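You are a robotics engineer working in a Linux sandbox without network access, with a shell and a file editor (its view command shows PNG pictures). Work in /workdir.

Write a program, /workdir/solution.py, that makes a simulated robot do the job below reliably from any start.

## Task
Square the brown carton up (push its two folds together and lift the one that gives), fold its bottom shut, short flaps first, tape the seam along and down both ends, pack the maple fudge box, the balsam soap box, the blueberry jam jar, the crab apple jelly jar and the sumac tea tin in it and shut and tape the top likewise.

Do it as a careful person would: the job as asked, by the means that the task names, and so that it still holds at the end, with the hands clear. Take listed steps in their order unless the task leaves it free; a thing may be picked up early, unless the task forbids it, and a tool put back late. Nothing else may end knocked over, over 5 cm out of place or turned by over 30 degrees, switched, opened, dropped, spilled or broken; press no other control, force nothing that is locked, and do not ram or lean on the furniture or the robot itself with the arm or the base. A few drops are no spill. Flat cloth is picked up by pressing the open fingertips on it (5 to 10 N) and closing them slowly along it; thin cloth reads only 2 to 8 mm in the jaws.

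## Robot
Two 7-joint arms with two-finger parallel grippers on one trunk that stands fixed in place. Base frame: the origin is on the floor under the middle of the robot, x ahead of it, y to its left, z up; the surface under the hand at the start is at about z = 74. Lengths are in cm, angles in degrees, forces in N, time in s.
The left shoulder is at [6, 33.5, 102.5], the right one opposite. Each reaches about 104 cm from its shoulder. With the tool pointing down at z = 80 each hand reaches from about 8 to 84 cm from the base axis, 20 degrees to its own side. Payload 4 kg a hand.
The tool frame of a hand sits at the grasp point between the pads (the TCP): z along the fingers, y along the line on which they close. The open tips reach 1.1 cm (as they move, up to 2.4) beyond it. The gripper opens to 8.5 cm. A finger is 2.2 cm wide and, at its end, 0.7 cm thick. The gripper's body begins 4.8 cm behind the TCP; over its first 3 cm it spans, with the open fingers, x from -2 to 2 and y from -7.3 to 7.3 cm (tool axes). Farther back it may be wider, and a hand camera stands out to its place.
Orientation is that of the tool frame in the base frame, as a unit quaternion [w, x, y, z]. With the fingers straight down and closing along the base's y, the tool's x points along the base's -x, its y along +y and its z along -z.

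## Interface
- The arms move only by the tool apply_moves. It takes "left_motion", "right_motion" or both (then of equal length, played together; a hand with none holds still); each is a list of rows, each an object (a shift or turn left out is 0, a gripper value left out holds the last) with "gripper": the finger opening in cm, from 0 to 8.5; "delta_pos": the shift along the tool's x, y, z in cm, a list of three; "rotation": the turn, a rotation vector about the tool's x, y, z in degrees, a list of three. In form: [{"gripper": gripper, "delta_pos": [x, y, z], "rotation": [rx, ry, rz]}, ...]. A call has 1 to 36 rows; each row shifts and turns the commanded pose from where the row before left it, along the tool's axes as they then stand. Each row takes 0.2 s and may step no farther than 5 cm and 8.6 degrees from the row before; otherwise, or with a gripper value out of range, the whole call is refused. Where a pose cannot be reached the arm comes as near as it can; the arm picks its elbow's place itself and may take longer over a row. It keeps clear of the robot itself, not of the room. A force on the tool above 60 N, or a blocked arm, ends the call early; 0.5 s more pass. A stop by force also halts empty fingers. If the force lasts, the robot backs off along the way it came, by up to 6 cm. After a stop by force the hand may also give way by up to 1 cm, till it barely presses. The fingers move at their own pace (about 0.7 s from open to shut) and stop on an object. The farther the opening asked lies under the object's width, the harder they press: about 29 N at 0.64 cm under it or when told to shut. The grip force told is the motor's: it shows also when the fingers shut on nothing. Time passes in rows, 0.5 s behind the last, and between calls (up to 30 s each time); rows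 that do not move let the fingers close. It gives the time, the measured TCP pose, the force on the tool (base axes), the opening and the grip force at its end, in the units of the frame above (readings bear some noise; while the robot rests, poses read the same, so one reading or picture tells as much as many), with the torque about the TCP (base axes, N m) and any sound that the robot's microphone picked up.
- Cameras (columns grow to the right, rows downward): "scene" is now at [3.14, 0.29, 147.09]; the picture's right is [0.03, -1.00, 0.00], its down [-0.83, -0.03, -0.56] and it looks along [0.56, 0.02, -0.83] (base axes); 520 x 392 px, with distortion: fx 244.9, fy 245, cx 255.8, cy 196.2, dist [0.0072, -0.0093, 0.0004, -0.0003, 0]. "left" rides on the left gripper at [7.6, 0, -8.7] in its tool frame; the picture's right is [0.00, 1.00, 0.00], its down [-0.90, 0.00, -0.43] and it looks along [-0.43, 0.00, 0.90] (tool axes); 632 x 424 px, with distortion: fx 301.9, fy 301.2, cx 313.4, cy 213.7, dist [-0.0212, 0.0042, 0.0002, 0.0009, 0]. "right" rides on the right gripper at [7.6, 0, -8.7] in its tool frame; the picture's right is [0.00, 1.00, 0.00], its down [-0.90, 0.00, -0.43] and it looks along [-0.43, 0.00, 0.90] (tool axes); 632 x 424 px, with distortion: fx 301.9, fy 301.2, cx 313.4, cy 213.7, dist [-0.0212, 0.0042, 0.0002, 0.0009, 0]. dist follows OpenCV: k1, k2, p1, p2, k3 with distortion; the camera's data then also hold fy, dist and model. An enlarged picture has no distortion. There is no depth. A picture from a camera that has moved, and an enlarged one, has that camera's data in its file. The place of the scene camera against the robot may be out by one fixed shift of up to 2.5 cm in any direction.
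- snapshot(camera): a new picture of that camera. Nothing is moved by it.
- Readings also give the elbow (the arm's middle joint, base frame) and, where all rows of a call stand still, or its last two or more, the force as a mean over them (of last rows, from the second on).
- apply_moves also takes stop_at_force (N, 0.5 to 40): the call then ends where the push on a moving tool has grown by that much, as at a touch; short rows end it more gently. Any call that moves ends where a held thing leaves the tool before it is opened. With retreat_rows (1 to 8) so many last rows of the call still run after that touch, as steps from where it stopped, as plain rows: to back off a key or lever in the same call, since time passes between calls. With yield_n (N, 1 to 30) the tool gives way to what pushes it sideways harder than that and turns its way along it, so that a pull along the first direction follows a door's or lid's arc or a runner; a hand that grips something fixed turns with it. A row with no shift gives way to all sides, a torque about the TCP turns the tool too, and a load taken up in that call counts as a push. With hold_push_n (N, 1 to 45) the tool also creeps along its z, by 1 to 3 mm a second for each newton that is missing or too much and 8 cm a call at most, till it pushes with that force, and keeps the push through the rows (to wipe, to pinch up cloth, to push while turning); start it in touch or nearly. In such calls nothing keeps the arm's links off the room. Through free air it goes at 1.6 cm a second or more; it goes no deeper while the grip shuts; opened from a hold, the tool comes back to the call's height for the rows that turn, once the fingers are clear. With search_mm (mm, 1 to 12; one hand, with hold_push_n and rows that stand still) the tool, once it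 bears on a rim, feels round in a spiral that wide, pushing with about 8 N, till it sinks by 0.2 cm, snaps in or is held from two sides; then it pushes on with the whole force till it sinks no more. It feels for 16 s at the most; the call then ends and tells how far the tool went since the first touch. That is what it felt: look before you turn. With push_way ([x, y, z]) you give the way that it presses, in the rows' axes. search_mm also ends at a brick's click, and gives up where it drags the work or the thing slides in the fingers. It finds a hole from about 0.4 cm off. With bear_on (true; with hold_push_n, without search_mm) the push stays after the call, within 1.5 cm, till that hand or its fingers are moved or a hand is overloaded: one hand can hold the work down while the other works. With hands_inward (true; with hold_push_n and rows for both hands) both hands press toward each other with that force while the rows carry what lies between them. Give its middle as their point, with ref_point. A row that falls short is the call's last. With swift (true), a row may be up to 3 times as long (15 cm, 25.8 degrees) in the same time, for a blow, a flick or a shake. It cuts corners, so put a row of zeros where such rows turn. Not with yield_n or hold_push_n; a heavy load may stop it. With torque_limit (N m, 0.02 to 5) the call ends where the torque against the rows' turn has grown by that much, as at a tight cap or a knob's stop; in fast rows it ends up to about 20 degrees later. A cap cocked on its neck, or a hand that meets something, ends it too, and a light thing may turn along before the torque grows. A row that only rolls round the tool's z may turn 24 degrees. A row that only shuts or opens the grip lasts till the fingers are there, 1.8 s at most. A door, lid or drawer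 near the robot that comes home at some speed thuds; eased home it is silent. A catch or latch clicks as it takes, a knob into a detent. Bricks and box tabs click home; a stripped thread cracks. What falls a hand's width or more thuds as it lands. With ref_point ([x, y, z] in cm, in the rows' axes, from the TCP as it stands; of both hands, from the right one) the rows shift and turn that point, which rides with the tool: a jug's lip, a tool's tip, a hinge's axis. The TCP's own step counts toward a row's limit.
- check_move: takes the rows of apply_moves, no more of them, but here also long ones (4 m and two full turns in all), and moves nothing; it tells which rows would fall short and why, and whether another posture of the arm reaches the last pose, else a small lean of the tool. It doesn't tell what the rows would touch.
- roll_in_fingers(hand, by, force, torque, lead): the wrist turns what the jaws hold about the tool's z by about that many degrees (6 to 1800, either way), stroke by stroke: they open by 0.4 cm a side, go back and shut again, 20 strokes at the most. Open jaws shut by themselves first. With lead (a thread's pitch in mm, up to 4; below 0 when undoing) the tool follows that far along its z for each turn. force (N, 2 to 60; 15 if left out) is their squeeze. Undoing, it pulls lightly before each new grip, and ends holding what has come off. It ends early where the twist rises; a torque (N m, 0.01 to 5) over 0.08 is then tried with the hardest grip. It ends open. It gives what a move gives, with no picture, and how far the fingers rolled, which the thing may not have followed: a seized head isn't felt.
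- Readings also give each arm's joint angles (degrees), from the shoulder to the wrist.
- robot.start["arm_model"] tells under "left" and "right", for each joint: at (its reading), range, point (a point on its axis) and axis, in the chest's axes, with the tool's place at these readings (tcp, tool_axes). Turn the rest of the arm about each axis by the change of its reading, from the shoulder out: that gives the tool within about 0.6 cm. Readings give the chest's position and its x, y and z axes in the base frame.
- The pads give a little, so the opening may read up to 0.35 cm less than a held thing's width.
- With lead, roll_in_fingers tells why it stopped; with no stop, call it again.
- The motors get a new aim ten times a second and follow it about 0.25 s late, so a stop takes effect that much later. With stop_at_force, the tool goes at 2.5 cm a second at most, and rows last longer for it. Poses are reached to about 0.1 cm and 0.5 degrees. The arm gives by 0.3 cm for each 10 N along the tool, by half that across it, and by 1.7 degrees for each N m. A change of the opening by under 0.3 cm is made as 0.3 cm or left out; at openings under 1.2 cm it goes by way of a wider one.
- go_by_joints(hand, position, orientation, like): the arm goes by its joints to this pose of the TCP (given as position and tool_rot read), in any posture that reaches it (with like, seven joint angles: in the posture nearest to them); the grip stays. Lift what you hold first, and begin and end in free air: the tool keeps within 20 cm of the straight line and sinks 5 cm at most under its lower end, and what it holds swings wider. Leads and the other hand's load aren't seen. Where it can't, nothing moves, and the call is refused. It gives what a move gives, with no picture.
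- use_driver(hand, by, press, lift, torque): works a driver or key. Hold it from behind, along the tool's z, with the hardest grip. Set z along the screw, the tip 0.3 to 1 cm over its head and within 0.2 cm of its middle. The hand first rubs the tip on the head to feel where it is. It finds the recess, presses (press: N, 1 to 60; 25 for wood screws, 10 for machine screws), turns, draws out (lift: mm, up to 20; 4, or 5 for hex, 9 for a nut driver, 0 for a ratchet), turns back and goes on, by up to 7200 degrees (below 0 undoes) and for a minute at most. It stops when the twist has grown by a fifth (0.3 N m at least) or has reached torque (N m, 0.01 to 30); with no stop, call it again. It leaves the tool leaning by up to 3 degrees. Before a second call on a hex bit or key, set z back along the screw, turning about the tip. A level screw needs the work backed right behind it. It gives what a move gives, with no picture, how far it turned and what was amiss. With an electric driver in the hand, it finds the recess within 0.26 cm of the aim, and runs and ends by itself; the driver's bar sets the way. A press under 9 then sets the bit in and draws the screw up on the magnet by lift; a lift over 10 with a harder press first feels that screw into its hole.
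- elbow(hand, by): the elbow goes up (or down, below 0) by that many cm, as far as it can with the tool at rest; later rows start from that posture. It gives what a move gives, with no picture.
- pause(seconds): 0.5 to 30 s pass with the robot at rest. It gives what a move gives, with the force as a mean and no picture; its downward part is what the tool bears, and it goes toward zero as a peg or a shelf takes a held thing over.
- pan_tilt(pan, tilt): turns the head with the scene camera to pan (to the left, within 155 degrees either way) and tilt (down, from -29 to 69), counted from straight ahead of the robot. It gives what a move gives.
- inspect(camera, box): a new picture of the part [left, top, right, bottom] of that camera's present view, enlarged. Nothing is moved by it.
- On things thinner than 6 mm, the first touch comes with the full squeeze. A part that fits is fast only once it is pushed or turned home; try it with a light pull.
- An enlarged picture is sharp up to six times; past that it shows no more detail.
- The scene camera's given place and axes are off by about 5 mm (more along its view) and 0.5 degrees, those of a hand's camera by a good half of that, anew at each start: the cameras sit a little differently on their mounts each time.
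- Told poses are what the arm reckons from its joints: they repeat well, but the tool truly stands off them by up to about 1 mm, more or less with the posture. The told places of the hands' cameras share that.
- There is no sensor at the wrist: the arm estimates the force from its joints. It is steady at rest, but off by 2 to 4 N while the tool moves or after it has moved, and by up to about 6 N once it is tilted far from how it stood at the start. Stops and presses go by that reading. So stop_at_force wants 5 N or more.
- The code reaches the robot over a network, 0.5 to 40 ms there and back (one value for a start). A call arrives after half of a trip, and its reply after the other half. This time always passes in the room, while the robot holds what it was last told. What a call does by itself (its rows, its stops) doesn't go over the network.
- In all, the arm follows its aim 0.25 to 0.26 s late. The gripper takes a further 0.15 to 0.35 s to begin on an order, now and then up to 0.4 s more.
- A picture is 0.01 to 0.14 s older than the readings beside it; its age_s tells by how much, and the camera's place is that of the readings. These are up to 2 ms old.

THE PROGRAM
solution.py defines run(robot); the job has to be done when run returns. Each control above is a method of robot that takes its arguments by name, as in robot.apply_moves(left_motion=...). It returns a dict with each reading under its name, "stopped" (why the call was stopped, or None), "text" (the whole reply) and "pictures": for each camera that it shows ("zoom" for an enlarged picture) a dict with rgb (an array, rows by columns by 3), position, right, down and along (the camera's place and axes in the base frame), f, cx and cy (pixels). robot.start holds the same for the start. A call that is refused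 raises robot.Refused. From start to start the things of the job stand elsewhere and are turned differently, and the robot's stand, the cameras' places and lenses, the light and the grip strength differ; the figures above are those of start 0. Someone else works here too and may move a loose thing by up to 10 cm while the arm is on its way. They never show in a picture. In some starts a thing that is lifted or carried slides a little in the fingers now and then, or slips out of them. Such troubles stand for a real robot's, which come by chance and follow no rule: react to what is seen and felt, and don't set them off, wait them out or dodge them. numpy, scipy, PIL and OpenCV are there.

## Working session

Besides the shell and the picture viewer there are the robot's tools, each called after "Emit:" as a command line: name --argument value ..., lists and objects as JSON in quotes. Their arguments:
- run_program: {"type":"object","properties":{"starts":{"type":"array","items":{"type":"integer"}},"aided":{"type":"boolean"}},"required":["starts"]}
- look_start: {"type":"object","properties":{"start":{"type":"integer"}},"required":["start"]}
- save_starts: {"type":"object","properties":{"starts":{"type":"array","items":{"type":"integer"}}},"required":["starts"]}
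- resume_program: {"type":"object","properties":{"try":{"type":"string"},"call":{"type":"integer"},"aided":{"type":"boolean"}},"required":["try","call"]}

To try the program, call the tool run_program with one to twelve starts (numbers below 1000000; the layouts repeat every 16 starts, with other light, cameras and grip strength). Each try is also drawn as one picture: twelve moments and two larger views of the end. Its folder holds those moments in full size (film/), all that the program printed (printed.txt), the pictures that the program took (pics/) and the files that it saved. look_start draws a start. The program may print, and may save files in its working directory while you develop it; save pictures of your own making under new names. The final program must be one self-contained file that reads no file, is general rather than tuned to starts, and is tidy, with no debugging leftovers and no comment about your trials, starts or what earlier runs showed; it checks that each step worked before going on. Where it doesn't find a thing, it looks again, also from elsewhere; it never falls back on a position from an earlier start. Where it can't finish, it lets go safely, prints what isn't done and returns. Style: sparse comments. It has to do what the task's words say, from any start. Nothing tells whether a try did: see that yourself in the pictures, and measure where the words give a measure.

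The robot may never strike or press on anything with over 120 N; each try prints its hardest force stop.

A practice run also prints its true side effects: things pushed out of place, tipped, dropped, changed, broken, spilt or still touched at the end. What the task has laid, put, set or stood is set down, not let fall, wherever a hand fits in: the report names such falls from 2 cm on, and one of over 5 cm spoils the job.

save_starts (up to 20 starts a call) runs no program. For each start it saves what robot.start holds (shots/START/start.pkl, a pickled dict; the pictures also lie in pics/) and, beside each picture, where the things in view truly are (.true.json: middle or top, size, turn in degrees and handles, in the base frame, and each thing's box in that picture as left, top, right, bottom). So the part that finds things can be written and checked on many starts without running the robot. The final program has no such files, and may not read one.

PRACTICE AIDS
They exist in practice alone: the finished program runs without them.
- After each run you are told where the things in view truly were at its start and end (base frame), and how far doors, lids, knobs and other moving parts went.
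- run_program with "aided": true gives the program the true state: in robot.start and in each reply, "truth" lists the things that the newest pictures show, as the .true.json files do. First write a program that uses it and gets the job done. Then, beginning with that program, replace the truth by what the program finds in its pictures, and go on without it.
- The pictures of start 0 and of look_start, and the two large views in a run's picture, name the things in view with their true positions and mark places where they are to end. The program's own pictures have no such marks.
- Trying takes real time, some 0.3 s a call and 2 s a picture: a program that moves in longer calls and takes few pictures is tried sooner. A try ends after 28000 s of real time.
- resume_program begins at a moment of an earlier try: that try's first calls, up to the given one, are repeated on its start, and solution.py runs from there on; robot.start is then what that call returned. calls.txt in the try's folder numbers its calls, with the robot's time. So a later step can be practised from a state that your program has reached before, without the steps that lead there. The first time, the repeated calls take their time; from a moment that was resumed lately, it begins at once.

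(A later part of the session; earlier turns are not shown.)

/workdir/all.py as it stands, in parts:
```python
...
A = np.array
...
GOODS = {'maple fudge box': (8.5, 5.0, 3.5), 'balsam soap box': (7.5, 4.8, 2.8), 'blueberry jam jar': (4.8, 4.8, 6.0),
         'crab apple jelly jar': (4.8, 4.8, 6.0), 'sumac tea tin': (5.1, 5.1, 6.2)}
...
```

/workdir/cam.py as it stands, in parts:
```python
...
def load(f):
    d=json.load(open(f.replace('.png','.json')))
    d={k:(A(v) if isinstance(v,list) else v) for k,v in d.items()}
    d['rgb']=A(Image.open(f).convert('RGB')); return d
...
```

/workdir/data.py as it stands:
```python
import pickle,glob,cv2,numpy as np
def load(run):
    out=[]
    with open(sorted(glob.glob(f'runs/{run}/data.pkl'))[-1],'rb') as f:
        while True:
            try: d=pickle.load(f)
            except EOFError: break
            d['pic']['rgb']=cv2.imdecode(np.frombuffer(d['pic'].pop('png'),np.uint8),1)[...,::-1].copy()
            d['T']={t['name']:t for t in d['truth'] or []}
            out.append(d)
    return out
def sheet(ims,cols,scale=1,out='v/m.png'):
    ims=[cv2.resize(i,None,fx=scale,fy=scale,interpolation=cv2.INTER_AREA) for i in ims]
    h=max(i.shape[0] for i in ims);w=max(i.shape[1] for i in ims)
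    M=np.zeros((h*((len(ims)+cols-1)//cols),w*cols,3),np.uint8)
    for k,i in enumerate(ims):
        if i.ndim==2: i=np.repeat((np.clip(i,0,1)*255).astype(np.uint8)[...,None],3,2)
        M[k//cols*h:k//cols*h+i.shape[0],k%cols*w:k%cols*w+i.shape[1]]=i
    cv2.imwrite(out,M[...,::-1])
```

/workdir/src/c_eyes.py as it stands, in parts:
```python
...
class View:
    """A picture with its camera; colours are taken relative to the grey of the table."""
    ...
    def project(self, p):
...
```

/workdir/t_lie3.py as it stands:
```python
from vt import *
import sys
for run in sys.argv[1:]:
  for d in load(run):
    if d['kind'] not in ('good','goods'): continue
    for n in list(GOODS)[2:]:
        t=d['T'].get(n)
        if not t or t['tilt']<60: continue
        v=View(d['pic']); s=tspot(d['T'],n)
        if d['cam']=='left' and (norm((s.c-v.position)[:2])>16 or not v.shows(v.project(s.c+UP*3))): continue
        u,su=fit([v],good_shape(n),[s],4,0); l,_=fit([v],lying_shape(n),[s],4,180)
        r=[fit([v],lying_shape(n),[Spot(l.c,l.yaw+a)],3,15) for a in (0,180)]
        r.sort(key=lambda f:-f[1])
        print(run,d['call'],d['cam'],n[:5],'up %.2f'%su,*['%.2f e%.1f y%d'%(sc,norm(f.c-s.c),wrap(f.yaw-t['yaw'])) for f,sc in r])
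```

Emit:
run_program --starts '[77,67,70,74]' --aided true

```text
start 77: the program ran to its end; ended at 683 s after 301 calls; force stops 0; side effects: gift tea was dropped, not set down; sumac tea tin was let fall 6 cm into its place; picture: runs/059_start77/film.png
truly, at the start (base frame, cm): brown carton middle [39.1, -18.4, 74.2], turned -90.0 degrees; maple fudge box middle [44.9, 15.0, 75.7], turned 25.0 degrees; brown carton inside top [34.6, -18.4, 82.8], turned -90.0 degrees; balsam soap box middle [46.8, 1.2, 75.4], turned -1.0 degrees; blueberry jam jar middle [30.6, 13.7, 77.0], turned -13.0 degrees; crab apple jelly jar middle [33.2, 23.3, 77.0], turned 47.0 degrees; sumac tea tin middle [37.5, 4.4, 77.1], turned 153.0 degrees; brown carton front top flap middle [48.5, -18.5, 74.2], turned to 0.0 degrees (shut 90.0, open 0.0); brown carton left top flap middle [48.1, -14.9, 74.9], turned to 0.0 degrees (shut 90.0, open 0.0); brown carton back top flap middle [48.4, -35.5, 75.2], turned to 0.0 degrees (shut 90.0, open 0.0); brown carton left wall middle [39.1, -14.9, 74.9], turned to 2.0 degrees (shut 90.0, open 0.0); brown carton back wall middle [39.0, -35.4, 75.2], turned to 178.0 degrees (shut 90.0, open 0.0); brown carton left bottom flap middle [30.1, -14.9, 74.9], turned to 0.0 degrees (shut 90.0, open 0.0); brown carton front bottom flap middle [29.7, -18.4, 74.2], turned to 0.0 degrees (shut 90.0, open 0.0); brown carton back bottom flap middle [29.7, -35.4, 75.2], turned to 0.0 degrees (shut 90.0, open 0.0); carton leaflet middle [78.6, -10.8, 87.3], turned -87.0 degrees
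truly, at the end (base frame, cm): brown carton middle [39.1, -18.4, 74.2], turned -90.0 degrees; maple fudge box middle [55.9, 30.0, 75.7], turned 25.0 degrees; brown carton inside top [34.6, -18.4, 82.8], turned -90.0 degrees; balsam soap box middle [59.2, 18.1, 75.4], turned -1.0 degrees; blueberry jam jar middle [34.8, 28.6, 76.3], turned 65.0 degrees; crab apple jelly jar middle [45.0, 35.1, 77.0], turned 69.0 degrees; sumac tea tin middle [45.8, 13.9, 76.5], turned 53.0 degrees; brown carton back bottom flap middle [29.7, -35.4, 75.2], turned to 0.0 degrees (shut 90.0, open 0.0); brown carton back wall middle [39.0, -35.4, 75.2], turned to 178.0 degrees (shut 90.0, open 0.0); red tape gun middle [40.6, -61.6, 76.9], turned -21.0 degrees; brown carton back top flap middle [48.4, -35.5, 75.2], turned to 0.0 degrees (shut 90.0, open 0.0); brown carton front bottom flap middle [29.7, -18.4, 74.2], turned to 0.0 degrees (shut 90.0, open 0.0); brown carton left bottom flap middle [30.1, -14.9, 74.9], turned to 0.0 degrees (shut 90.0, open 0.0); brown carton left wall middle [39.1, -14.9, 74.9], turned to 2.0 degrees (shut 90.0, open 0.0); brown carton front top flap middle [48.5, -18.5, 74.2], turned to 0.0 degrees (shut 90.0, open 0.0); brown carton left top flap middle [48.1, -14.9, 74.9], turned to 0.0 degrees (shut 90.0, open 0.0)
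truly, parts that move: brown carton front top flap turns from 90 (shut) to 0 (open) degrees: 0 at the start, 0 to 0 on the way, 0 at the end; brown carton left top flap turns from 90 (shut) to 0 (open) degrees: 0 at the start, 0 to 0 on the way, 0 at the end; brown carton back top flap turns from 90 (shut) to 0 (open) degrees: 0 at the start, 0 to 0 on the way, 0 at the end; brown carton left wall turns from 90 (shut) to 0 (open) degrees: 2 at the start, 2 to 2 on the way, 2 at the end; brown carton back wall turns from 90 (shut) to 0 (open) degrees: 178 at the start, 178 to 178 on the way, 178 at the end; brown carton left bottom flap turns from 90 (shut) to 0 (open) degrees: 0 at the start, 0 to 0 on the way, 0 at the end; brown carton front bottom flap turns from 90 (shut) to 0 (open) degrees: 0 at the start, 0 to 0 on the way, 0 at the end; brown carton back bottom flap turns from 90 (shut) to 0 (open) degrees: 0 at the start, 0 to 0 on the way, 0 at the end
done

start 67: the program ran to its end; ended at 593 s after 279 calls; force stops 0; side effects: none; picture: runs/059_start67/film.png
truly, at the start (base frame, cm): brown carton middle [42.2, -8.8, 74.2], turned -82.0 degrees; maple fudge box middle [35.2, 29.4, 75.7], turned -59.0 degrees; brown carton inside top [37.8, -9.4, 82.8], turned -82.0 degrees; balsam soap box middle [60.0, 11.5, 75.4], turned -168.0 degrees; blueberry jam jar middle [24.1, 19.0, 77.0], turned -79.0 degrees; crab apple jelly jar middle [47.2, 17.9, 77.0], turned 51.0 degrees; sumac tea tin middle [34.3, 16.7, 77.1], turned -160.0 degrees; brown carton left wall middle [41.8, -5.3, 74.9], turned to 2.0 degrees (shut 90.0, open 0.0); brown carton left top flap middle [50.7, -4.1, 74.9], turned to 0.0 degrees (shut 90.0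, open 0.0); brown carton front top flap middle [51.5, -7.5, 74.2], turned to 0.0 degrees (shut 90.0, open 0.0); brown carton left bottom flap middle [32.9, -6.5, 74.9], turned to 0.0 degrees (shut 90.0, open 0.0); brown carton front bottom flap middle [32.9, -10.0, 74.2], turned to 0.0 degrees (shut 90.0, open 0.0); brown carton back wall middle [44.5, -25.6, 75.2], turned to 178.0 degrees (shut 90.0, open 0.0); brown carton back top flap middle [53.8, -24.4, 75.2], turned to 0.0 degrees (shut 90.0, open 0.0); brown carton back bottom flap middle [35.2, -26.9, 75.2], turned to 0.0 degrees (shut 90.0, open 0.0); carton leaflet middle [80.1, -13.8, 87.3], turned -94.0 degrees
truly, at the end (base frame, cm): brown carton middle [42.2, -8.8, 74.2], turned -82.0 degrees; maple fudge box middle [35.2, 29.4, 75.7], turned -59.0 degrees; brown carton inside top [37.8, -9.4, 82.8], turned -82.0 degrees; balsam soap box middle [64.2, 15.0, 75.4], turned -168.0 degrees; blueberry jam jar middle [47.0, 37.9, 77.0], turned -59.0 degrees; crab apple jelly jar middle [62.9, 33.0, 77.0], turned -59.0 degrees; sumac tea tin middle [28.9, 12.9, 77.1], turned 35.0 degrees; brown carton right bottom flap middle [36.0, -30.3, 74.5], turned to -0.0 degrees (shut 90.0, open 0.0); red tape gun middle [49.5, -50.9, 76.9], turned -7.0 degrees; brown carton back bottom flap middle [35.2, -26.9, 75.2], turned to 0.0 degrees (shut 90.0, open 0.0); brown carton right wall middle [45.0, -29.1, 74.5], turned to 2.0 degrees (shut 90.0, open 0.0); brown carton back wall middle [44.5, -25.6, 75.2], turned to 178.0 degrees (shut 90.0, open 0.0); brown carton back top flap middle [53.8, -24.4, 75.2], turned to 0.0 degrees (shut 90.0, open 0.0)
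truly, parts that move: brown carton left wall turns from 90 (shut) to 0 (open) degrees: 2 at the start, 2 to 2 on the way, 2 at the end; brown carton left top flap turns from 90 (shut) to 0 (open) degrees: 0 at the start, 0 to 0 on the way, 0 at the end; brown carton front top flap turns from 90 (shut) to 0 (open) degrees: 0 at the start, 0 to 0 on the way, 0 at the end; brown carton left bottom flap turns from 90 (shut) to 0 (open) degrees: 0 at the start, 0 to 0 on the way, 0 at the end; brown carton front bottom flap turns from 90 (shut) to 0 (open) degrees: 0 at the start, 0 to 0 on the way, 0 at the end; brown carton back wall turns from 90 (shut) to 0 (open) degrees: 178 at the start, 178 to 178 on the way, 178 at the end; brown carton back top flap turns from 90 (shut) to 0 (open) degrees: 0 at the start, 0 to 0 on the way, 0 at the end; brown carton back bottom flap turns from 90 (shut) to 0 (open) degrees: 0 at the start, 0 to 0 on the way, 0 at the end
done

start 70: the program ran to its end; ended at 638 s after 296 calls; force stops 0; side effects: none; picture: runs/059_start70/film.png
truly, at the start (base frame, cm): brown carton middle [52.0, -3.5, 74.2], turned -109.0 degrees; maple fudge box middle [45.2, 27.0, 75.7], turned 107.0 degrees; brown carton inside top [47.8, -2.1, 82.8], turned -109.0 degrees; balsam soap box middle [57.8, 15.6, 75.4], turned 133.0 degrees; blueberry jam jar middle [47.3, 15.2, 77.0], turned 153.0 degrees; crab apple jelly jar middle [37.6, 32.0, 77.0], turned -179.0 degrees; sumac tea tin middle [58.0, 25.9, 77.1], turned 27.0 degrees; brown carton front bottom flap middle [43.1, -0.5, 74.2], turned to 0.0 degrees (shut 90.0, open 0.0); brown carton left bottom flap middle [44.6, 2.7, 74.9], turned to 0.0 degrees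 (shut 90.0, open 0.0); brown carton left wall middle [53.2, -0.2, 74.9], turned to 2.0 degrees (shut 90.0, open 0.0); brown carton back bottom flap middle [37.7, -16.6, 75.2], turned to 0.0 degrees (shut 90.0, open 0.0); brown carton back wall middle [46.6, -19.6, 75.2], turned to 178.0 degrees (shut 90.0, open 0.0); brown carton left top flap middle [61.7, -3.0, 74.9], turned to 0.0 degrees (shut 90.0, open 0.0); brown carton front top flap middle [60.9, -6.5, 74.2], turned to 0.0 degrees (shut 90.0, open 0.0); brown carton back top flap middle [55.5, -22.6, 75.2], turned to 0.0 degrees (shut 90.0, open 0.0); carton leaflet middle [81.8, -14.8, 87.3], turned -81.0 degrees
truly, at the end (base frame, cm): brown carton middle [52.0, -3.5, 74.2], turned -109.0 degrees; maple fudge box middle [45.2, 27.0, 75.7], turned 107.0 degrees; brown carton inside top [47.8, -2.1, 82.8], turned -109.0 degrees; balsam soap box middle [65.9, 17.0, 75.4], turned 133.0 degrees; blueberry jam jar middle [43.3, 43.1, 76.4], turned 46.0 degrees; crab apple jelly jar middle [35.0, 17.9, 77.0], turned 126.0 degrees; sumac tea tin middle [60.9, 34.0, 77.1], turned 114.0 degrees; red tape gun middle [49.4, -51.3, 76.9], turned 5.0 degrees; brown carton right wall middle [45.5, -23.0, 74.5], turned to 2.0 degrees (shut 90.0, open 0.0); brown carton right bottom flap middle [37.0, -20.1, 74.5], turned to -0.0 degrees (shut 90.0, open 0.0); brown carton back wall middle [46.6, -19.6, 75.2], turned to 178.0 degrees (shut 90.0, open 0.0); brown carton right top flap middle [54.0, -25.8, 74.5], turned to -0.0 degrees (shut 90.0, open 0.0); brown carton back bottom flap middle [37.7, -16.6, 75.2], turned to 0.0 degrees (shut 90.0, open 0.0); brown carton back top flap middle [55.5, -22.6, 75.2], turned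 to 0.0 degrees (shut 90.0, open 0.0)
truly, parts that move: brown carton front bottom flap turns from 90 (shut) to 0 (open) degrees: 0 at the start, 0 to 0 on the way, 0 at the end; brown carton left bottom flap turns from 90 (shut) to 0 (open) degrees: 0 at the start, 0 to 0 on the way, 0 at the end; brown carton left wall turns from 90 (shut) to 0 (open) degrees: 2 at the start, 2 to 2 on the way, 2 at the end; brown carton back bottom flap turns from 90 (shut) to 0 (open) degrees: 0 at the start, 0 to 0 on the way, 0 at the end; brown carton back wall turns from 90 (shut) to 0 (open) degrees: 178 at the start, 178 to 178 on the way, 178 at the end; brown carton left top flap turns from 90 (shut) to 0 (open) degrees: 0 at the start, 0 to 0 on the way, 0 at the end; brown carton front top flap turns from 90 (shut) to 0 (open) degrees: 0 at the start, 0 to 0 on the way, 0 at the end; brown carton back top flap turns from 90 (shut) to 0 (open) degrees: 0 at the start, 0 to 0 on the way, 0 at the end
done

start 74: the program ran to its end; ended at 674 s after 319 calls; force stops 0; side effects: none; picture: runs/059_start74/film.png
truly, at the start (base frame, cm): brown carton middle [52.0, -19.5, 74.2], turned -90.0 degrees; maple fudge box middle [45.8, 15.6, 75.7], turned 120.0 degrees; brown carton inside top [47.5, -19.5, 82.8], turned -90.0 degrees; balsam soap box middle [62.2, 8.2, 75.4], turned -139.0 degrees; blueberry jam jar middle [40.0, -1.2, 77.0], turned -109.0 degrees; crab apple jelly jar middle [72.4, 4.5, 77.0], turned 136.0 degrees; sumac tea tin middle [52.9, -4.4, 77.1], turned -91.0 degrees; brown carton back wall middle [52.0, -36.5, 75.2], turned to 178.0 degrees (shut 90.0, open 0.0); brown carton back bottom flap middle [42.6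, -36.5, 75.2], turned to 0.0 degrees (shut 90.0, open 0.0); brown carton back top flap middle [61.4, -36.5, 75.2], turned to 0.0 degrees (shut 90.0, open 0.0); brown carton front bottom flap middle [42.6, -19.5, 74.2], turned to 0.0 degrees (shut 90.0, open 0.0); brown carton left wall middle [52.0, -16.0, 74.9], turned to 2.0 degrees (shut 90.0, open 0.0); brown carton left bottom flap middle [43.0, -16.0, 74.9], turned to 0.0 degrees (shut 90.0, open 0.0); brown carton front top flap middle [61.4, -19.5, 74.2], turned to 0.0 degrees (shut 90.0, open 0.0); brown carton left top flap middle [61.0, -16.0, 74.9], turned to 0.0 degrees (shut 90.0, open 0.0); red tape gun middle [53.9, -62.8, 76.9], turned 5.0 degrees
truly, at the end (base frame, cm): brown carton middle [52.0, -19.5, 74.2], turned -90.0 degrees; maple fudge box middle [41.0, 13.9, 75.7], turned 120.0 degrees; brown carton inside top [47.5, -19.5, 82.8], turned -90.0 degrees; balsam soap box middle [68.9, 20.9, 75.4], turned -139.0 degrees; blueberry jam jar middle [48.0, 36.0, 77.0], turned 137.0 degrees; crab apple jelly jar middle [58.0, 25.0, 77.0], turned 101.0 degrees; sumac tea tin middle [60.1, 34.9, 77.1], turned -25.0 degrees; brown carton back bottom flap middle [42.6, -36.5, 75.2], turned to 0.0 degrees (shut 90.0, open 0.0); brown carton back wall middle [52.0, -36.5, 75.2], turned to 178.0 degrees (shut 90.0, open 0.0); red tape gun middle [53.9, -62.8, 76.9], turned 5.0 degrees; brown carton front bottom flap middle [42.6, -19.5, 74.2], turned to 0.0 degrees (shut 90.0, open 0.0); brown carton back top flap middle [61.4, -36.5, 75.2], turned to 0.0 degrees (shut 90.0, open 0.0); brown carton left bottom flap middle [43.0, -16.0, 74.9], turned to 0.0 degrees (shut 90.0, open 0.0); brown carton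 left wall middle [52.0, -16.0, 74.9], turned to 2.0 degrees (shut 90.0, open 0.0)
truly, parts that move: brown carton back wall turns from 90 (shut) to 0 (open) degrees: 178 at the start, 178 to 178 on the way, 178 at the end; brown carton back bottom flap turns from 90 (shut) to 0 (open) degrees: 0 at the start, 0 to 0 on the way, 0 at the end; brown carton back top flap turns from 90 (shut) to 0 (open) degrees: 0 at the start, 0 to 0 on the way, 0 at the end; brown carton front bottom flap turns from 90 (shut) to 0 (open) degrees: 0 at the start, 0 to 0 on the way, 0 at the end; brown carton left wall turns from 90 (shut) to 0 (open) degrees: 2 at the start, 2 to 2 on the way, 2 at the end; brown carton left bottom flap turns from 90 (shut) to 0 (open) degrees: 0 at the start, 0 to 0 on the way, 0 at the end; brown carton front top flap turns from 90 (shut) to 0 (open) degrees: 0 at the start, 0 to 0 on the way, 0 at the end; brown carton left top flap turns from 90 (shut) to 0 (open) degrees: 0 at the start, 0 to 0 on the way, 0 at the end
done
```

```bash
cd /workdir; for d in runs/059*; do echo == $d; grep -h "^LIE" $d/log.txt | cut -c1-140; done; python3 t_lie3.py 059_start77 059_start67 059_start70 059_start74 | cut -c10- | awk '$3=="left"' | head -70
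```

```text
== runs/059_start67
LIE toppled blueb ([45.2, 34.2, 76.4], 173.0, 90) seen [45.3 34.2 74. ] 82 True
LIE after blueb ([48.0, 34.0, 77.0], 77.0, 0) False
LIE toppled crab  ([49.9, 23.1, 76.4], 16.0, 97) seen [49.8 23.1 74. ] 105 True
LIE after crab  ([58.8, 32.0, 77.0], 0.0, 0) False
LIE toppled sumac ([33.4, 15.9, 76.5], 149.0, 89) seen [33.7 15.9 74. ] 52 True
LIE after sumac ([30.1, 18.9, 77.1], -101.0, 0) False
LIE toppled blueb ([50.4, 30.6, 76.4], 140.0, 90) seen [49.9 30.8 74. ] 0 False
LIE after blueb ([47.0, 37.9, 77.0], -59.0, 0) False
LIE toppled crab  ([62.9, 33.2, 76.4], 39.0, 97) seen [63.  32.9 74. ] 131 True
LIE after crab  ([62.9, 33.0, 77.0], -59.0, 0) False
LIE toppled sumac ([33.2, 13.7, 76.5], -21.0, 89) seen [33.6 13.7 74. ] 75 True
LIE after sumac ([28.9, 12.9, 77.1], 35.0, 0) False
== runs/059_start70
LIE toppled blueb ([35.8, 44.0, 76.4], 171.0, 97) seen [35.7 44.1 74. ] 74 True
LIE after blueb ([35.0, 47.9, 77.0], -8.0, 0) False
LIE toppled crab  ([35.5, 23.3, 76.4], -168.0, 97) seen [35.7 23.6 74. ] 107 True
LIE after crab  ([35.9, 23.9, 77.0], 172.0, 0) False
LIE toppled sumac ([56.4, 30.3, 76.5], -10.0, 89) seen [56.1 30.2 74. ] 0 False
LIE after sumac ([55.9, 29.9, 77.1], -90.0, 0) False
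LIE toppled blueb ([43.3, 43.1, 76.4], 46.0, 97) seen [43.5 43.2 74. ] -56 True
LIE after blueb ([43.3, 43.1, 76.4], 46.0, 97) True
LIE after blueb ([43.3, 43.1, 76.4], 46.0, 97) True
LIE after blueb ([43.3, 43.1, 76.4], 46.0, 97) True
LIE toppled crab  ([34.4, 17.4, 76.4], 130.0, 97) seen [34.5 17.6 74. ] -134 True
LIE after crab  ([35.0, 17.9, 77.0], 126.0, 0) False
LIE toppled sumac ([55.5, 31.5, 76.5], 177.0, 89) seen [55.7 30.4 74. ] -106 True
LIE after sumac ([58.8, 33.9, 77.1], 114.0, 180) False
LIE after sumac ([59.8, 34.0, 77.1], 114.0, 180) False
LIE after sumac ([60.9, 34.0, 77.1], 114.0, 180) False
== runs/059_start74
LIE toppled blueb ([45.9, 24.9, 76.4], -56.0, 97) seen [46.  25.3 74. ] 210 True
LIE after blueb ([40.0, 27.0, 77.0], -76.0, 0) False
LIE toppled crab  ([52.8, 26.8, 76.4], 131.0, 90) seen [52.4 27.2 74. ] 0 False
LIE after crab  ([52.9, 27.1, 77.0], 17.0, 0) False
LIE toppled sumac ([65.1, 34.2, 76.5], -57.0, 89) seen [64.9 34.3 74. ] 0 False
LIE after sumac ([66.9, 35.0, 77.1], -114.0, 180) False
LIE after sumac ([66.9, 34.9, 77.1], -115.0, 180) False
LIE after sumac ([66.8, 35.0, 77.1], -115.0, 180) False
LIE toppled blueb ([42.2, 37.8, 76.4], -16.0, 97) seen [41.9 38.  74. ] 63 True
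LIE after blueb ([48.0, 36.0, 77.0], 137.0, 0) False
LIE toppled crab  ([52.7, 21.8, 76.4], 135.0, 97) seen [52.8 21.9 74. ] -173 True
LIE after crab  ([58.0, 25.0, 77.0], 101.0, 0) False
LIE toppled sumac ([59.1, 34.9, 76.5], -168.0, 89) seen [59.3 35.1 74. ] 99 True
LIE after sumac ([60.1, 34.9, 77.1], -25.0, 0) False
== runs/059_start77
LIE toppled blueb ([31.7, 12.9, 76.4], -66.0, 97) seen [32.  12.9 74. ] 33 True
LIE after blueb ([31.7, 12.9, 76.4], -66.0, 97) True
LIE after blueb ([31.7, 12.9, 76.4], -66.0, 97) True
LIE after blueb ([31.7, 12.9, 76.4], -66.0, 97) True
LIE toppled crab  ([34.3, 21.6, 76.4], -29.0, 90) seen [34.7 21.8 74. ] -122 True
LIE after crab  ([34.1, 34.1, 77.0], 56.0, 0) False
LIE toppled sumac ([44.6, 20.5, 76.5], 112.0, 89) seen [45.1 20.5 74. ] 0 False
LIE after sumac ([41.0, 22.9, 77.1], -161.0, 0) False
LIE toppled blueb ([34.8, 28.6, 76.3], 65.0, 97) seen [35.3 28.7 74. ] -26 True
LIE after blueb ([34.8, 28.6, 76.3], 65.0, 97) True
LIE after blueb ([34.8, 28.6, 76.3], 65.0, 97) True
LIE after blueb ([34.8, 28.6, 76.3], 65.0, 97) True
LIE toppled crab  ([45.6, 33.9, 76.4], -25.0, 97) seen [46. 34. 74.] -106 True
LIE after crab  ([45.0, 35.1, 77.0], 69.0, 0) False
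LIE toppled sumac ([44.6, 21.7, 76.5], -151.0, 89) seen [45.  21.7 74. ] 119 True
LIE after sumac ([42.6, 25.3, 76.5], -155.0, 89) True
LIE after sumac ([38.9, 17.8, 77.1], 160.0, 180) False
LIE after sumac ([45.8, 13.9, 76.5], 53.0, 89) True
77 79 left blueb up 0.22 0.51 e0.1 y96 0.44 e4.9 y-83
77 88 left blueb up 0.22 0.50 e0.2 y96 0.44 e4.9 y-83
77 97 left blueb up 0.22 0.51 e0.1 y96 0.44 e4.9 y-83
77 118 left blueb up 0.28 0.59 e0.0 y93 0.54 e4.8 y-86
77 118 left crab  up 0.36 0.65 e0.1 y-90 0.40 e1.0 y129
77 155 left blueb up 0.12 0.39 e0.3 y96 0.36 e4.7 y-81
77 155 left sumac up 0.43 0.82 e0.1 y88 0.72 e1.2 y-91
77 157 left sumac up 0.48 0.70 e0.0 y88 0.63 e1.2 y-90
77 183 left blueb up 0.24 0.67 e0.2 y95 0.61 e4.7 y-85
77 196 left blueb up 0.25 0.53 e0.3 y-90 0.46 e5.0 y89
77 201 left blueb up 0.24 0.51 e0.3 y-90 0.46 e5.0 y96
77 206 left blueb up 0.26 0.51 e0.3 y-91 0.46 e5.0 y91
77 211 left blueb up 0.33 0.55 e0.1 y-80 0.22 e1.4 y71
77 221 left blueb up 0.25 0.44 e0.1 y-89 0.42 e4.9 y90
77 221 left crab  up 0.41 0.76 e0.1 y-75 0.50 e0.6 y107
77 257 left blueb up 0.20 0.62 e4.6 y93 0.61 e0.2 y-86
77 257 left sumac up 0.47 0.68 e0.0 y-90 0.62 e1.2 y89
77 269 left sumac up 0.42 0.69 e1.4 y90 0.68 e0.1 y-89
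77 281 left blueb up 0.29 0.56 e0.5 y-82 0.23 e1.5 y68
77 281 left sumac up 0.81 0.42 e0.2 y61 0.36 e1.0 y-126
77 294 left blueb up 0.29 0.55 e0.3 y-89 0.53 e4.8 y84
77 294 left sumac up 0.83 0.41 e0.2 y53 0.37 e1.0 y-150
67 66 left blueb up 0.27 0.65 e0.2 y-87 0.25 e0.4 y78
67 102 left crab  up 0.29 0.77 e0.1 y93 0.36 e0.3 y-92
67 141 left sumac up 0.45 0.63 e0.3 y-94 0.57 e1.5 y85
67 178 left blueb up 0.35 0.59 e0.3 y-88 0.50 e5.0 y90
67 182 left blueb up 0.27 0.66 e0.2 y-89 0.60 e4.6 y87
67 217 left crab  up 0.29 0.77 e0.2 y85 0.69 e4.6 y-93
67 254 left sumac up 0.47 0.68 e0.4 y98 0.62 e1.5 y-81
70 68 left blueb up 0.27 0.63 e0.1 y-89 0.30 e0.6 y85
70 106 left crab  up 0.42 0.77 e0.2 y-89 0.55 e0.5 y84
70 143 left sumac up 0.36 0.67 e0.1 y46 0.65 e1.1 y-133
70 146 left sumac up 0.42 0.62 e0.1 y47 0.55 e1.3 y-133
70 182 left blueb up 0.22 0.52 e0.0 y-96 0.49 e4.8 y84
70 187 left blueb up 0.22 0.52 e0.2 y-99 0.48 e4.8 y83
70 192 left blueb up 0.23 0.52 e0.1 y-98 0.49 e4.8 y81
70 211 left crab  up 0.27 0.76 e0.1 y95 0.70 e4.7 y-84
70 247 left sumac up 0.42 0.67 e1.2 y80 0.67 e0.1 y-99
70 259 left sumac up 0.79 0.42 e0.2 y108 0.36 e1.4 y-71
70 273 left sumac up 0.76 0.40 e0.3 y52 0.36 e1.3 y-127
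70 286 left sumac up 0.77 0.41 e0.0 y42 0.34 e1.2 y-111
74 89 left blueb up 0.23 0.53 e0.2 y-94 0.47 e4.8 y82
74 123 left crab  up 0.39 0.61 e0.3 y-87 0.48 e0.4 y90
74 126 left crab  up 0.38 0.66 e0.3 y-90 0.61 e4.8 y90
74 161 left sumac up 0.41 0.61 e0.1 y-88 0.60 e1.1 y91
74 163 left sumac up 0.43 0.72 e1.3 y91 0.68 e0.3 y-88
74 175 left sumac up 0.70 0.37 e0.2 y-29 0.34 e1.2 y152
74 189 left sumac up 0.77 0.39 e0.3 y-41 0.36 e1.1 y146
74 202 left sumac up 0.77 0.39 e0.3 y-36 0.37 e1.1 y146
74 226 left blueb up 0.27 0.51 e0.4 y83 0.50 e4.8 y-93
74 261 left crab  up 0.31 0.71 e0.3 y51 0.53 e0.7 y-126
74 287 left sumac up 0.81 0.43 e0.4 y-139 0.37 e1.3 y41
74 298 left sumac up 0.48 0.60 e0.4 y-87 0.56 e1.3 y91
```

```bash
cd /workdir && cat > t_lie4.py <<'E'
from vt import *
ims=[]
want={'059_start77':[79,118,155,183,257,269,281],'059_start67':[66,102,141,178,254],'059_start70':[143,182,211,247,259],'059_start74':[89,123,161,163,175,226,298]}
for run,calls in want.items():
  for d in load(run):
    if d['call'] not in calls or d['cam']!='left': continue
    v=View(d['pic'])
    ns=[n for n in list(GOODS)[2:] if n in d['T'] and d['T'][n]['tilt']>60]
    n=min(ns,key=lambda n:abs(v.project(A(d['T'][n]['centre']))[0]-316))
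    px=v.project(A(d['T'][n]['centre']))
    im=cv2.getRectSubPix(d['pic']['rgb'],(170,170),tuple(map(float,px))).copy()
    cv2.putText(im,'%s %d'%(run[-2:],d['call']),(2,12),0,0.45,(255,255,0),1); ims.append(im)
sheet(ims,8)
E
python3 t_lie4.py; ./lg 059_start77 255 301 150
```

```text
255 t576 pick:1153 l[34.1,45.0,103.1] F[0,1,-2] g8.5/0   
256 t583 pick:1153 go_b l[44.6,22.6,93.9] F[2,1,-3] g8.5/0   q[-34,67,-107,107,64,92,162] 
EYE 257 good sumac [44.8,21.5] 118 err [-0.21,-0.07,-0.0] 0.0 score 0.68
258 t584 pick:1161 l[44.4,22.3,85.0] F[1,1,-1] g7.1/0   
259 t588 pick:1162 l[44.4,22.3,76.9] F[1,1,-1] g7.1/0   
260 t590 pick:1163 l[44.4,22.3,76.9] F[1,1,-1] g4.9/18   
261 t591 place:1179 l[43.5,21.9,86.1] F[2,2,-1] g4.5/0 stopped in row 5 (left hand): LEFT; 
262 t597 find_goods:1015 go_b l[37.7,35.6,91.2] F[0,2,-4] g4.5/0   q[-35,40,-68,109,43,81,48] 
263 t603 find_goods:1015 go_b l[33.8,42.6,101.4] F[1,2,-3] g4.5/0   q[-36,6,-33,109,16,73,-59] 
264 t607 find_goods:1015 go_b l[34.0,45.0,103.0] F[1,0,-2] g4.5/0   q[-42,2,-19,108,0,70,-113] 
EYE 265 good maple [56.4,30.2] 25 err [0.49,-0.04,-0.0] -0.0 score 0.86
EYE 265 good balsa [59.6,18.2] -2 err [0.41,0.14,-0.0] -0.8 score 0.86
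EYE 265 good blueb [35.3,28.6] -26 err [0.42,0.25,-0.0] 0.0 score 0.71
EYE 265 good crab  [45.3,35.2] 0 err [0.33,0.12,-0.0] 0.0 score 0.86
EYE 265 good sumac [42.9,25.4] 114 err [-0.01,-0.34,-0.0] 0.0 score 0.67
EYE 266 good maple [56.3,30.2] 25 err [0.46,-0.03,-0.0] -0.0 score 0.86
EYE 266 good balsa [59.6,18.2] -2 err [0.43,0.14,-0.0] -0.7 score 0.86
EYE 266 good blueb [35.3,28.6] -26 err [0.41,0.25,-0.0] 0.0 score 0.70
EYE 266 good crab  [45.3,35.2] 0 err [0.33,0.11,-0.0] 0.0 score 0.86
EYE 266 good sumac [43.4,24.3] -67 err [1.25,0.34,-0.0] 0.0 score 0.67
267 t617 pick:1153 l[34.0,45.0,103.0] F[1,1,-2] g8.5/0   
268 t625 pick:1153 go_b l[43.8,23.4,93.9] F[0,2,-3] g8.5/0   q[-16,29,-49,102,27,66,24] 
EYE 269 good sumac [43.0,24.2] -64 err [1.12,-0.11,-0.0] 0.0 score 0.70
270 t627 pick:1161 l[43.3,23.4,85.0] F[0,4,-3] g7.1/0   
271 t630 pick:1162 l[43.3,23.6,77.0] F[0,3,-3] g7.1/0   
272 t632 pick:1163 l[43.3,23.4,77.0] F[1,3,-2] g5.0/17   
273 t636 place:1179 l[38.9,18.0,83.6] F[2,3,-1] g5.0/17   
274 t639 feel_down:346 l[39.0,18.0,79.1] F[2,1,-2] g5.0/18 stopped in row 5 (left hand): the force on the tool changed by as much as was asked; the co
275 t640 feel_down:346 l[39.0,18.1,79.0] F[1,2,-1] g5.0/17 stopped in row 2 (left hand): the force on the tool changed by as much as was asked; the co
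276 t641 place:1183 l[39.0,18.1,79.0] F[1,2,-1] g6.2/0   
277 t642 place:1184 l[38.9,18.0,83.6] F[0,3,-2] g6.2/0   
278 t643 put_down:1196 l[38.9,18.0,88.6] F[0,2,-3] g6.2/0   
279 t645 pick:1153 l[39.0,18.0,88.6] F[2,2,-3] g8.5/0   
280 t647 pick:1153 l[38.9,17.9,94.4] F[2,1,-1] g8.5/0   
EYE 281 good sumac [38.6,17.9] -64 err [-0.03,0.16,-0.0] 0.0 score 0.80
282 t648 pick:1161 l[38.6,17.9,85.3] F[1,0,-1] g7.1/0   
283 t652 pick:1162 l[38.6,17.8,77.4] F[1,0,-2] g7.1/0   
284 t653 pick:1163 l[38.6,17.8,77.4] F[2,0,-2] g5.0/18   
285 t655 place:1179 l[38.9,17.9,82.9] F[2,1,-3] g5.0/18   
286 t658 feel_down:346 l[38.9,17.9,77.4] F[2,3,-1] g5.0/18 stopped in row 5 (left hand): the force on the tool changed by as much as was asked; the co
287 t659 place:1183 l[38.9,17.9,77.4] F[2,3,-2] g6.1/0   
288 t660 place:1184 l[39.0,18.1,82.9] F[0,2,-3] g6.1/0   
289 t661 put_down:1196 l[39.0,18.0,88.0] F[0,1,-4] g6.1/0   
290 t663 find_goods:1015 l[34.0,45.0,103.0] F[1,2,-1] g6.1/0   
EYE 291 good maple [56.4,30.2] 25 err [0.5,-0.04,-0.0] -0.0 score 0.86
EYE 291 good balsa [59.6,18.2] -2 err [0.41,0.15,-0.0] -0.8 score 0.86
EYE 291 good blueb [35.4,28.9] -32 err [0.38,0.58,-0.0] 0.0 score 0.69
EYE 291 good crab  [45.3,35.2] 0 err [0.34,0.11,-0.0] 0.0 score 0.86
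EYE 291 good sumac [39.3,18.1] 0 err [0.43,0.31,-0.0] 0.0 score 0.85
292 t668 pick:1153 l[34.1,45.1,103.0] F[1,0,-2] g8.5/0   
293 t670 pick:1153 l[39.4,18.2,94.4] F[0,1,-3] g8.5/0   
EYE 294 good sumac [39.0,17.9] 0 err [0.13,0.11,-0.0] 0.0 score 0.83
295 t671 pick:1161 l[39.1,17.9,85.3] F[1,1,-2] g7.1/0   
296 t674 pick:1162 l[39.0,17.9,77.4] F[1,1,-2] g7.1/0   
297 t676 pick:1163 l[39.0,17.9,77.4] F[1,1,-1] g5.0/18   
298 t677 place:1179 l[39.0,18.0,83.6] F[1,3,-2] g4.6/0 stopped in row 5 (left hand): LEFT; 
299 t679 find_goods:1015 l[34.0,45.0,103.0] F[0,1,-4] g4.6/0   
EYE 300 good maple [56.3,30.2] 25 err [0.47,-0.03,-0.0] -0.2 score 0.86
EYE 300 good balsa [59.6,18.2] -2 err [0.43,0.15,-0.0] -0.8 score 0.86
EYE 300 good blueb [35.4,28.9] -32 err [0.38,0.57,-0.0] 0.0 score 0.69
EYE 300 good crab  [45.3,35.2] 0 err [0.34,0.14,-0.0] 0.0 score 0.86
EYE 300 good sumac [46.4,13.9] 146 err [-0.43,-0.34,-0.0] 0.0 score 0.75
EYE 301 good maple [56.3,30.2] 25 err [0.46,-0.03,-0.0] -0.2 score 0.86
EYE 301 good balsa [59.6,18.2] -2 err [0.43,0.14,-0.0] -1.0 score 0.87
EYE 301 good blueb [35.4,28.9] -32 err [0.37,0.58,-0.0] 0.0 score 0.69
EYE 301 good crab  [45.3,35.2] 0 err [0.33,0.13,-0.0] 0.0 score 0.86
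EYE 301 good sumac [46.3,13.9] 147 err [-0.42,-0.32,-0.0] 0.0 score 0.74
```

View /workdir/v/m.png

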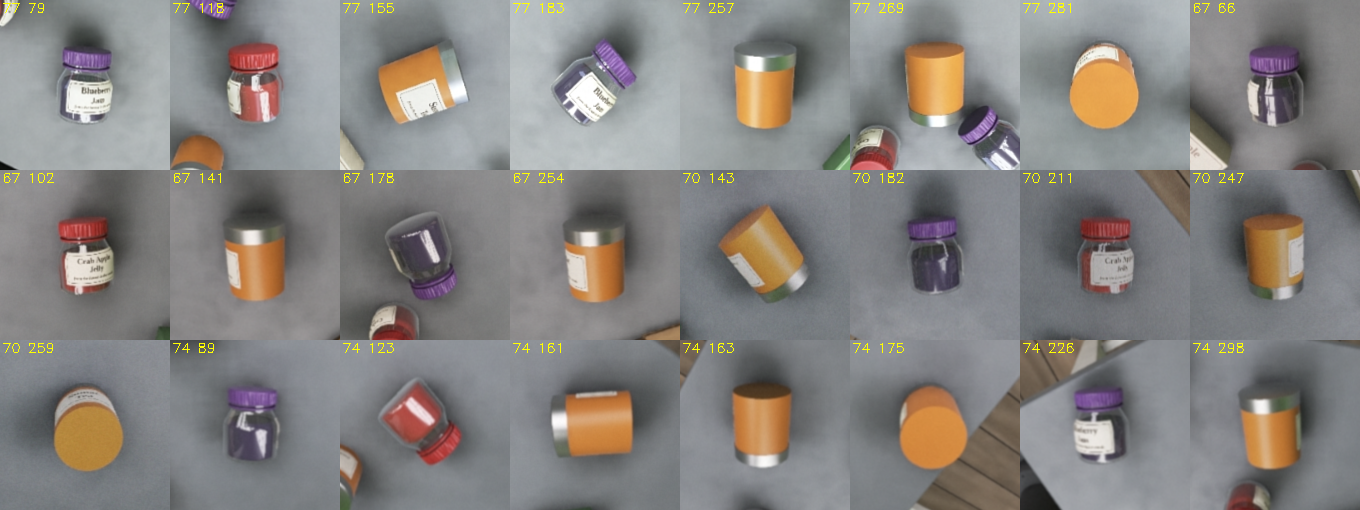

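```bash
cd /workdir && grep -nE "left the tool|thud" runs/059_start*/log.txt | sed 's/the held thing left the tool; the commanded pose is now the measured one/LEFT/; s/runs.059_//; s/.log.txt:[0-9]*//' | cut -c1-170; ./lg 059_start77 238 254 140 | grep -v "EYE.*\(maple\|balsa\|blueb\|crab\)"; ./lg 059_start77 138 166 140 | grep -v "EYE.*\(maple\|balsa\|blueb\|crab\)"; grep -hE "thud" runs/05[5-8]*/log.txt | sed 's/the held thing left the tool; the commanded pose is now the measured one/LEFT/' | cut -c1-150
```

```text
start77:261 t591 place:1179 appl l[43.5,21.9,86.1] F[2,2,-1] g4.5/0 stopped in row 5 (left hand): LEFT  
start77:298 t677 place:1179 appl l[39.0,18.0,83.6] F[1,3,-2] g4.6/0 stopped in row 5 (left hand): LEFT  
238 t536 place:1183 l[44.9,35.0,77.4] F[1,2,-2] g5.8/0   
239 t537 place:1184 l[45.0,35.0,82.9] F[0,2,-3] g5.8/0   
240 t538 put_down:1196 l[45.0,35.0,88.1] F[0,1,-3] g5.8/0   
241 t541 find_goods:1015 go_b l[40.5,40.2,93.6] F[2,2,-2] g5.8/0   q[-53,22,-57,113,27,57,118] 
242 t543 find_goods:1015 go_b l[34.0,45.0,103.0] F[1,1,-3] g5.8/0   q[-94,25,-95,107,25,76,134] 
EYE 243 good sumac [41.3,23.0] 0 err [0.29,0.1,-0.0] 0.0 score 0.88
244 t548 run:1930 l[34.0,45.0,103.0] F[0,1,-3] g8.5/0   
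245 t552 run:1930 go_b l[39.4,36.0,99.7] F[0,2,-2] g8.5/0   q[-58,35,-86,104,35,81,65] 
246 t556 run:1930 go_b l[41.3,23.0,94.2] F[1,2,-2] g8.5/0   q[-23,46,-79,101,45,86,-6] 
EYE 247 good sumac [40.9,22.9] 0 err [-0.06,-0.04,-0.0] 0.0 score 0.43
248 t559 run:1934 l[40.9,22.9,77.2] F[1,2,-2] g8.5/0   
249 t561 run:1935 l[40.9,23.0,77.2] F[2,2,-2] g5.1/19   
250 t565 run:1936 l[45.0,21.0,78.0] F[-1,1,-2] g5.1/18   
251 t566 run:1937 l[45.0,21.0,78.0] F[-1,1,-1] g7.5/0   
252 t567 run:1938 l[45.1,21.0,88.0] F[0,0,-3] g7.5/0   
253 t569 find_goods:1015 l[34.0,45.0,103.1] F[0,2,-2] g7.5/0   
EYE 254 good sumac [45.0,21.7] 119 err [-0.17,-0.34,-0.0] 0.0 score 0.69
138 t312 put_down:1196 l[34.0,34.0,88.0] F[1,2,-2] g5.8/0   
139 t314 find_goods:1015 l[33.9,44.9,103.0] F[1,0,-3] g5.8/0   
EYE 140 good sumac [44.2,26.3] 0 err [0.24,0.17,-0.0] 0.0 score 0.85
141 t318 run:1930 l[34.0,45.0,103.0] F[1,0,-4] g8.5/0   
142 t321 run:1930 go_b l[38.4,37.5,100.2] F[0,2,0] g8.5/0   q[-63,32,-80,101,26,81,-84] 
143 t322 run:1930 go_b l[44.2,26.2,94.2] F[0,1,-3] g8.5/0   q[-37,59,-92,95,47,91,-80] 
EYE 144 good sumac [43.9,26.0] 0 err [-0.05,-0.05,-0.0] 0.0 score 0.37
145 t325 run:1934 l[43.9,26.0,77.2] F[2,3,0] g8.5/0   
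146 t327 run:1935 l[43.9,26.0,77.2] F[1,3,-2] g5.1/18   
147 t331 run:1936 l[46.1,21.0,78.0] F[1,1,-3] g5.1/18   
148 t332 run:1937 l[46.0,21.0,78.0] F[0,1,-2] g7.5/0   
149 t333 run:1938 l[46.0,21.0,88.1] F[0,0,-2] g7.5/0   
150 t335 find_goods:1015 l[33.9,45.0,102.9] F[0,2,-2] g7.5/0   
EYE 151 good sumac [45.1,20.5] 0 err [0.49,-0.03,-0.0] 0.0 score 0.65
152 t341 pick:1153 l[34.0,45.0,102.9] F[-1,1,-2] g8.5/0   
153 t344 pick:1153 go_b l[41.4,33.1,98.0] F[0,1,-2] g8.5/0   q[-48,44,-90,102,44,88,-22] 
154 t347 pick:1153 go_b l[45.1,20.5,94.4] F[2,2,-4] g8.5/0   q[-14,40,-67,97,45,81,26] 
EYE 155 good sumac [44.6,20.6] -160 err [-0.03,-0.1,-0.0] 0.0 score 0.82
156 t354 pick:1153 go_b l[43.8,20.2,94.0] F[0,0,-3] g8.5/0   q[-15,24,-50,108,28,56,112] 
EYE 157 good sumac [44.8,20.6] -159 err [-0.2,-0.06,-0.0] 0.0 score 0.70
158 t356 pick:1161 l[43.9,20.3,84.8] F[2,0,-1] g7.1/0   
159 t360 pick:1162 l[43.9,20.3,76.9] F[1,0,-3] g7.1/0   
160 t361 pick:1163 l[43.9,20.3,76.9] F[2,1,-1] g5.0/19   
161 t364 place:1179 l[41.0,23.0,83.4] F[1,2,-1] g5.0/18   
162 t367 feel_down:346 l[41.0,23.0,78.4] F[0,1,-2] g5.0/18 stopped in row 5 (left hand): the force on the tool changed by as much as was ask
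163 t368 place:1183 l[41.0,23.0,78.4] F[0,1,-2] g6.2/0   
164 t370 place:1184 l[41.0,23.0,83.6] F[-1,2,-2] g6.2/0   
165 t370 put_down:1196 l[41.0,23.1,88.6] F[1,2,-3] g6.2/0   
166 t372 pick:1153 l[41.0,23.0,88.6] F[1,2,-2] g8.5/0   
```

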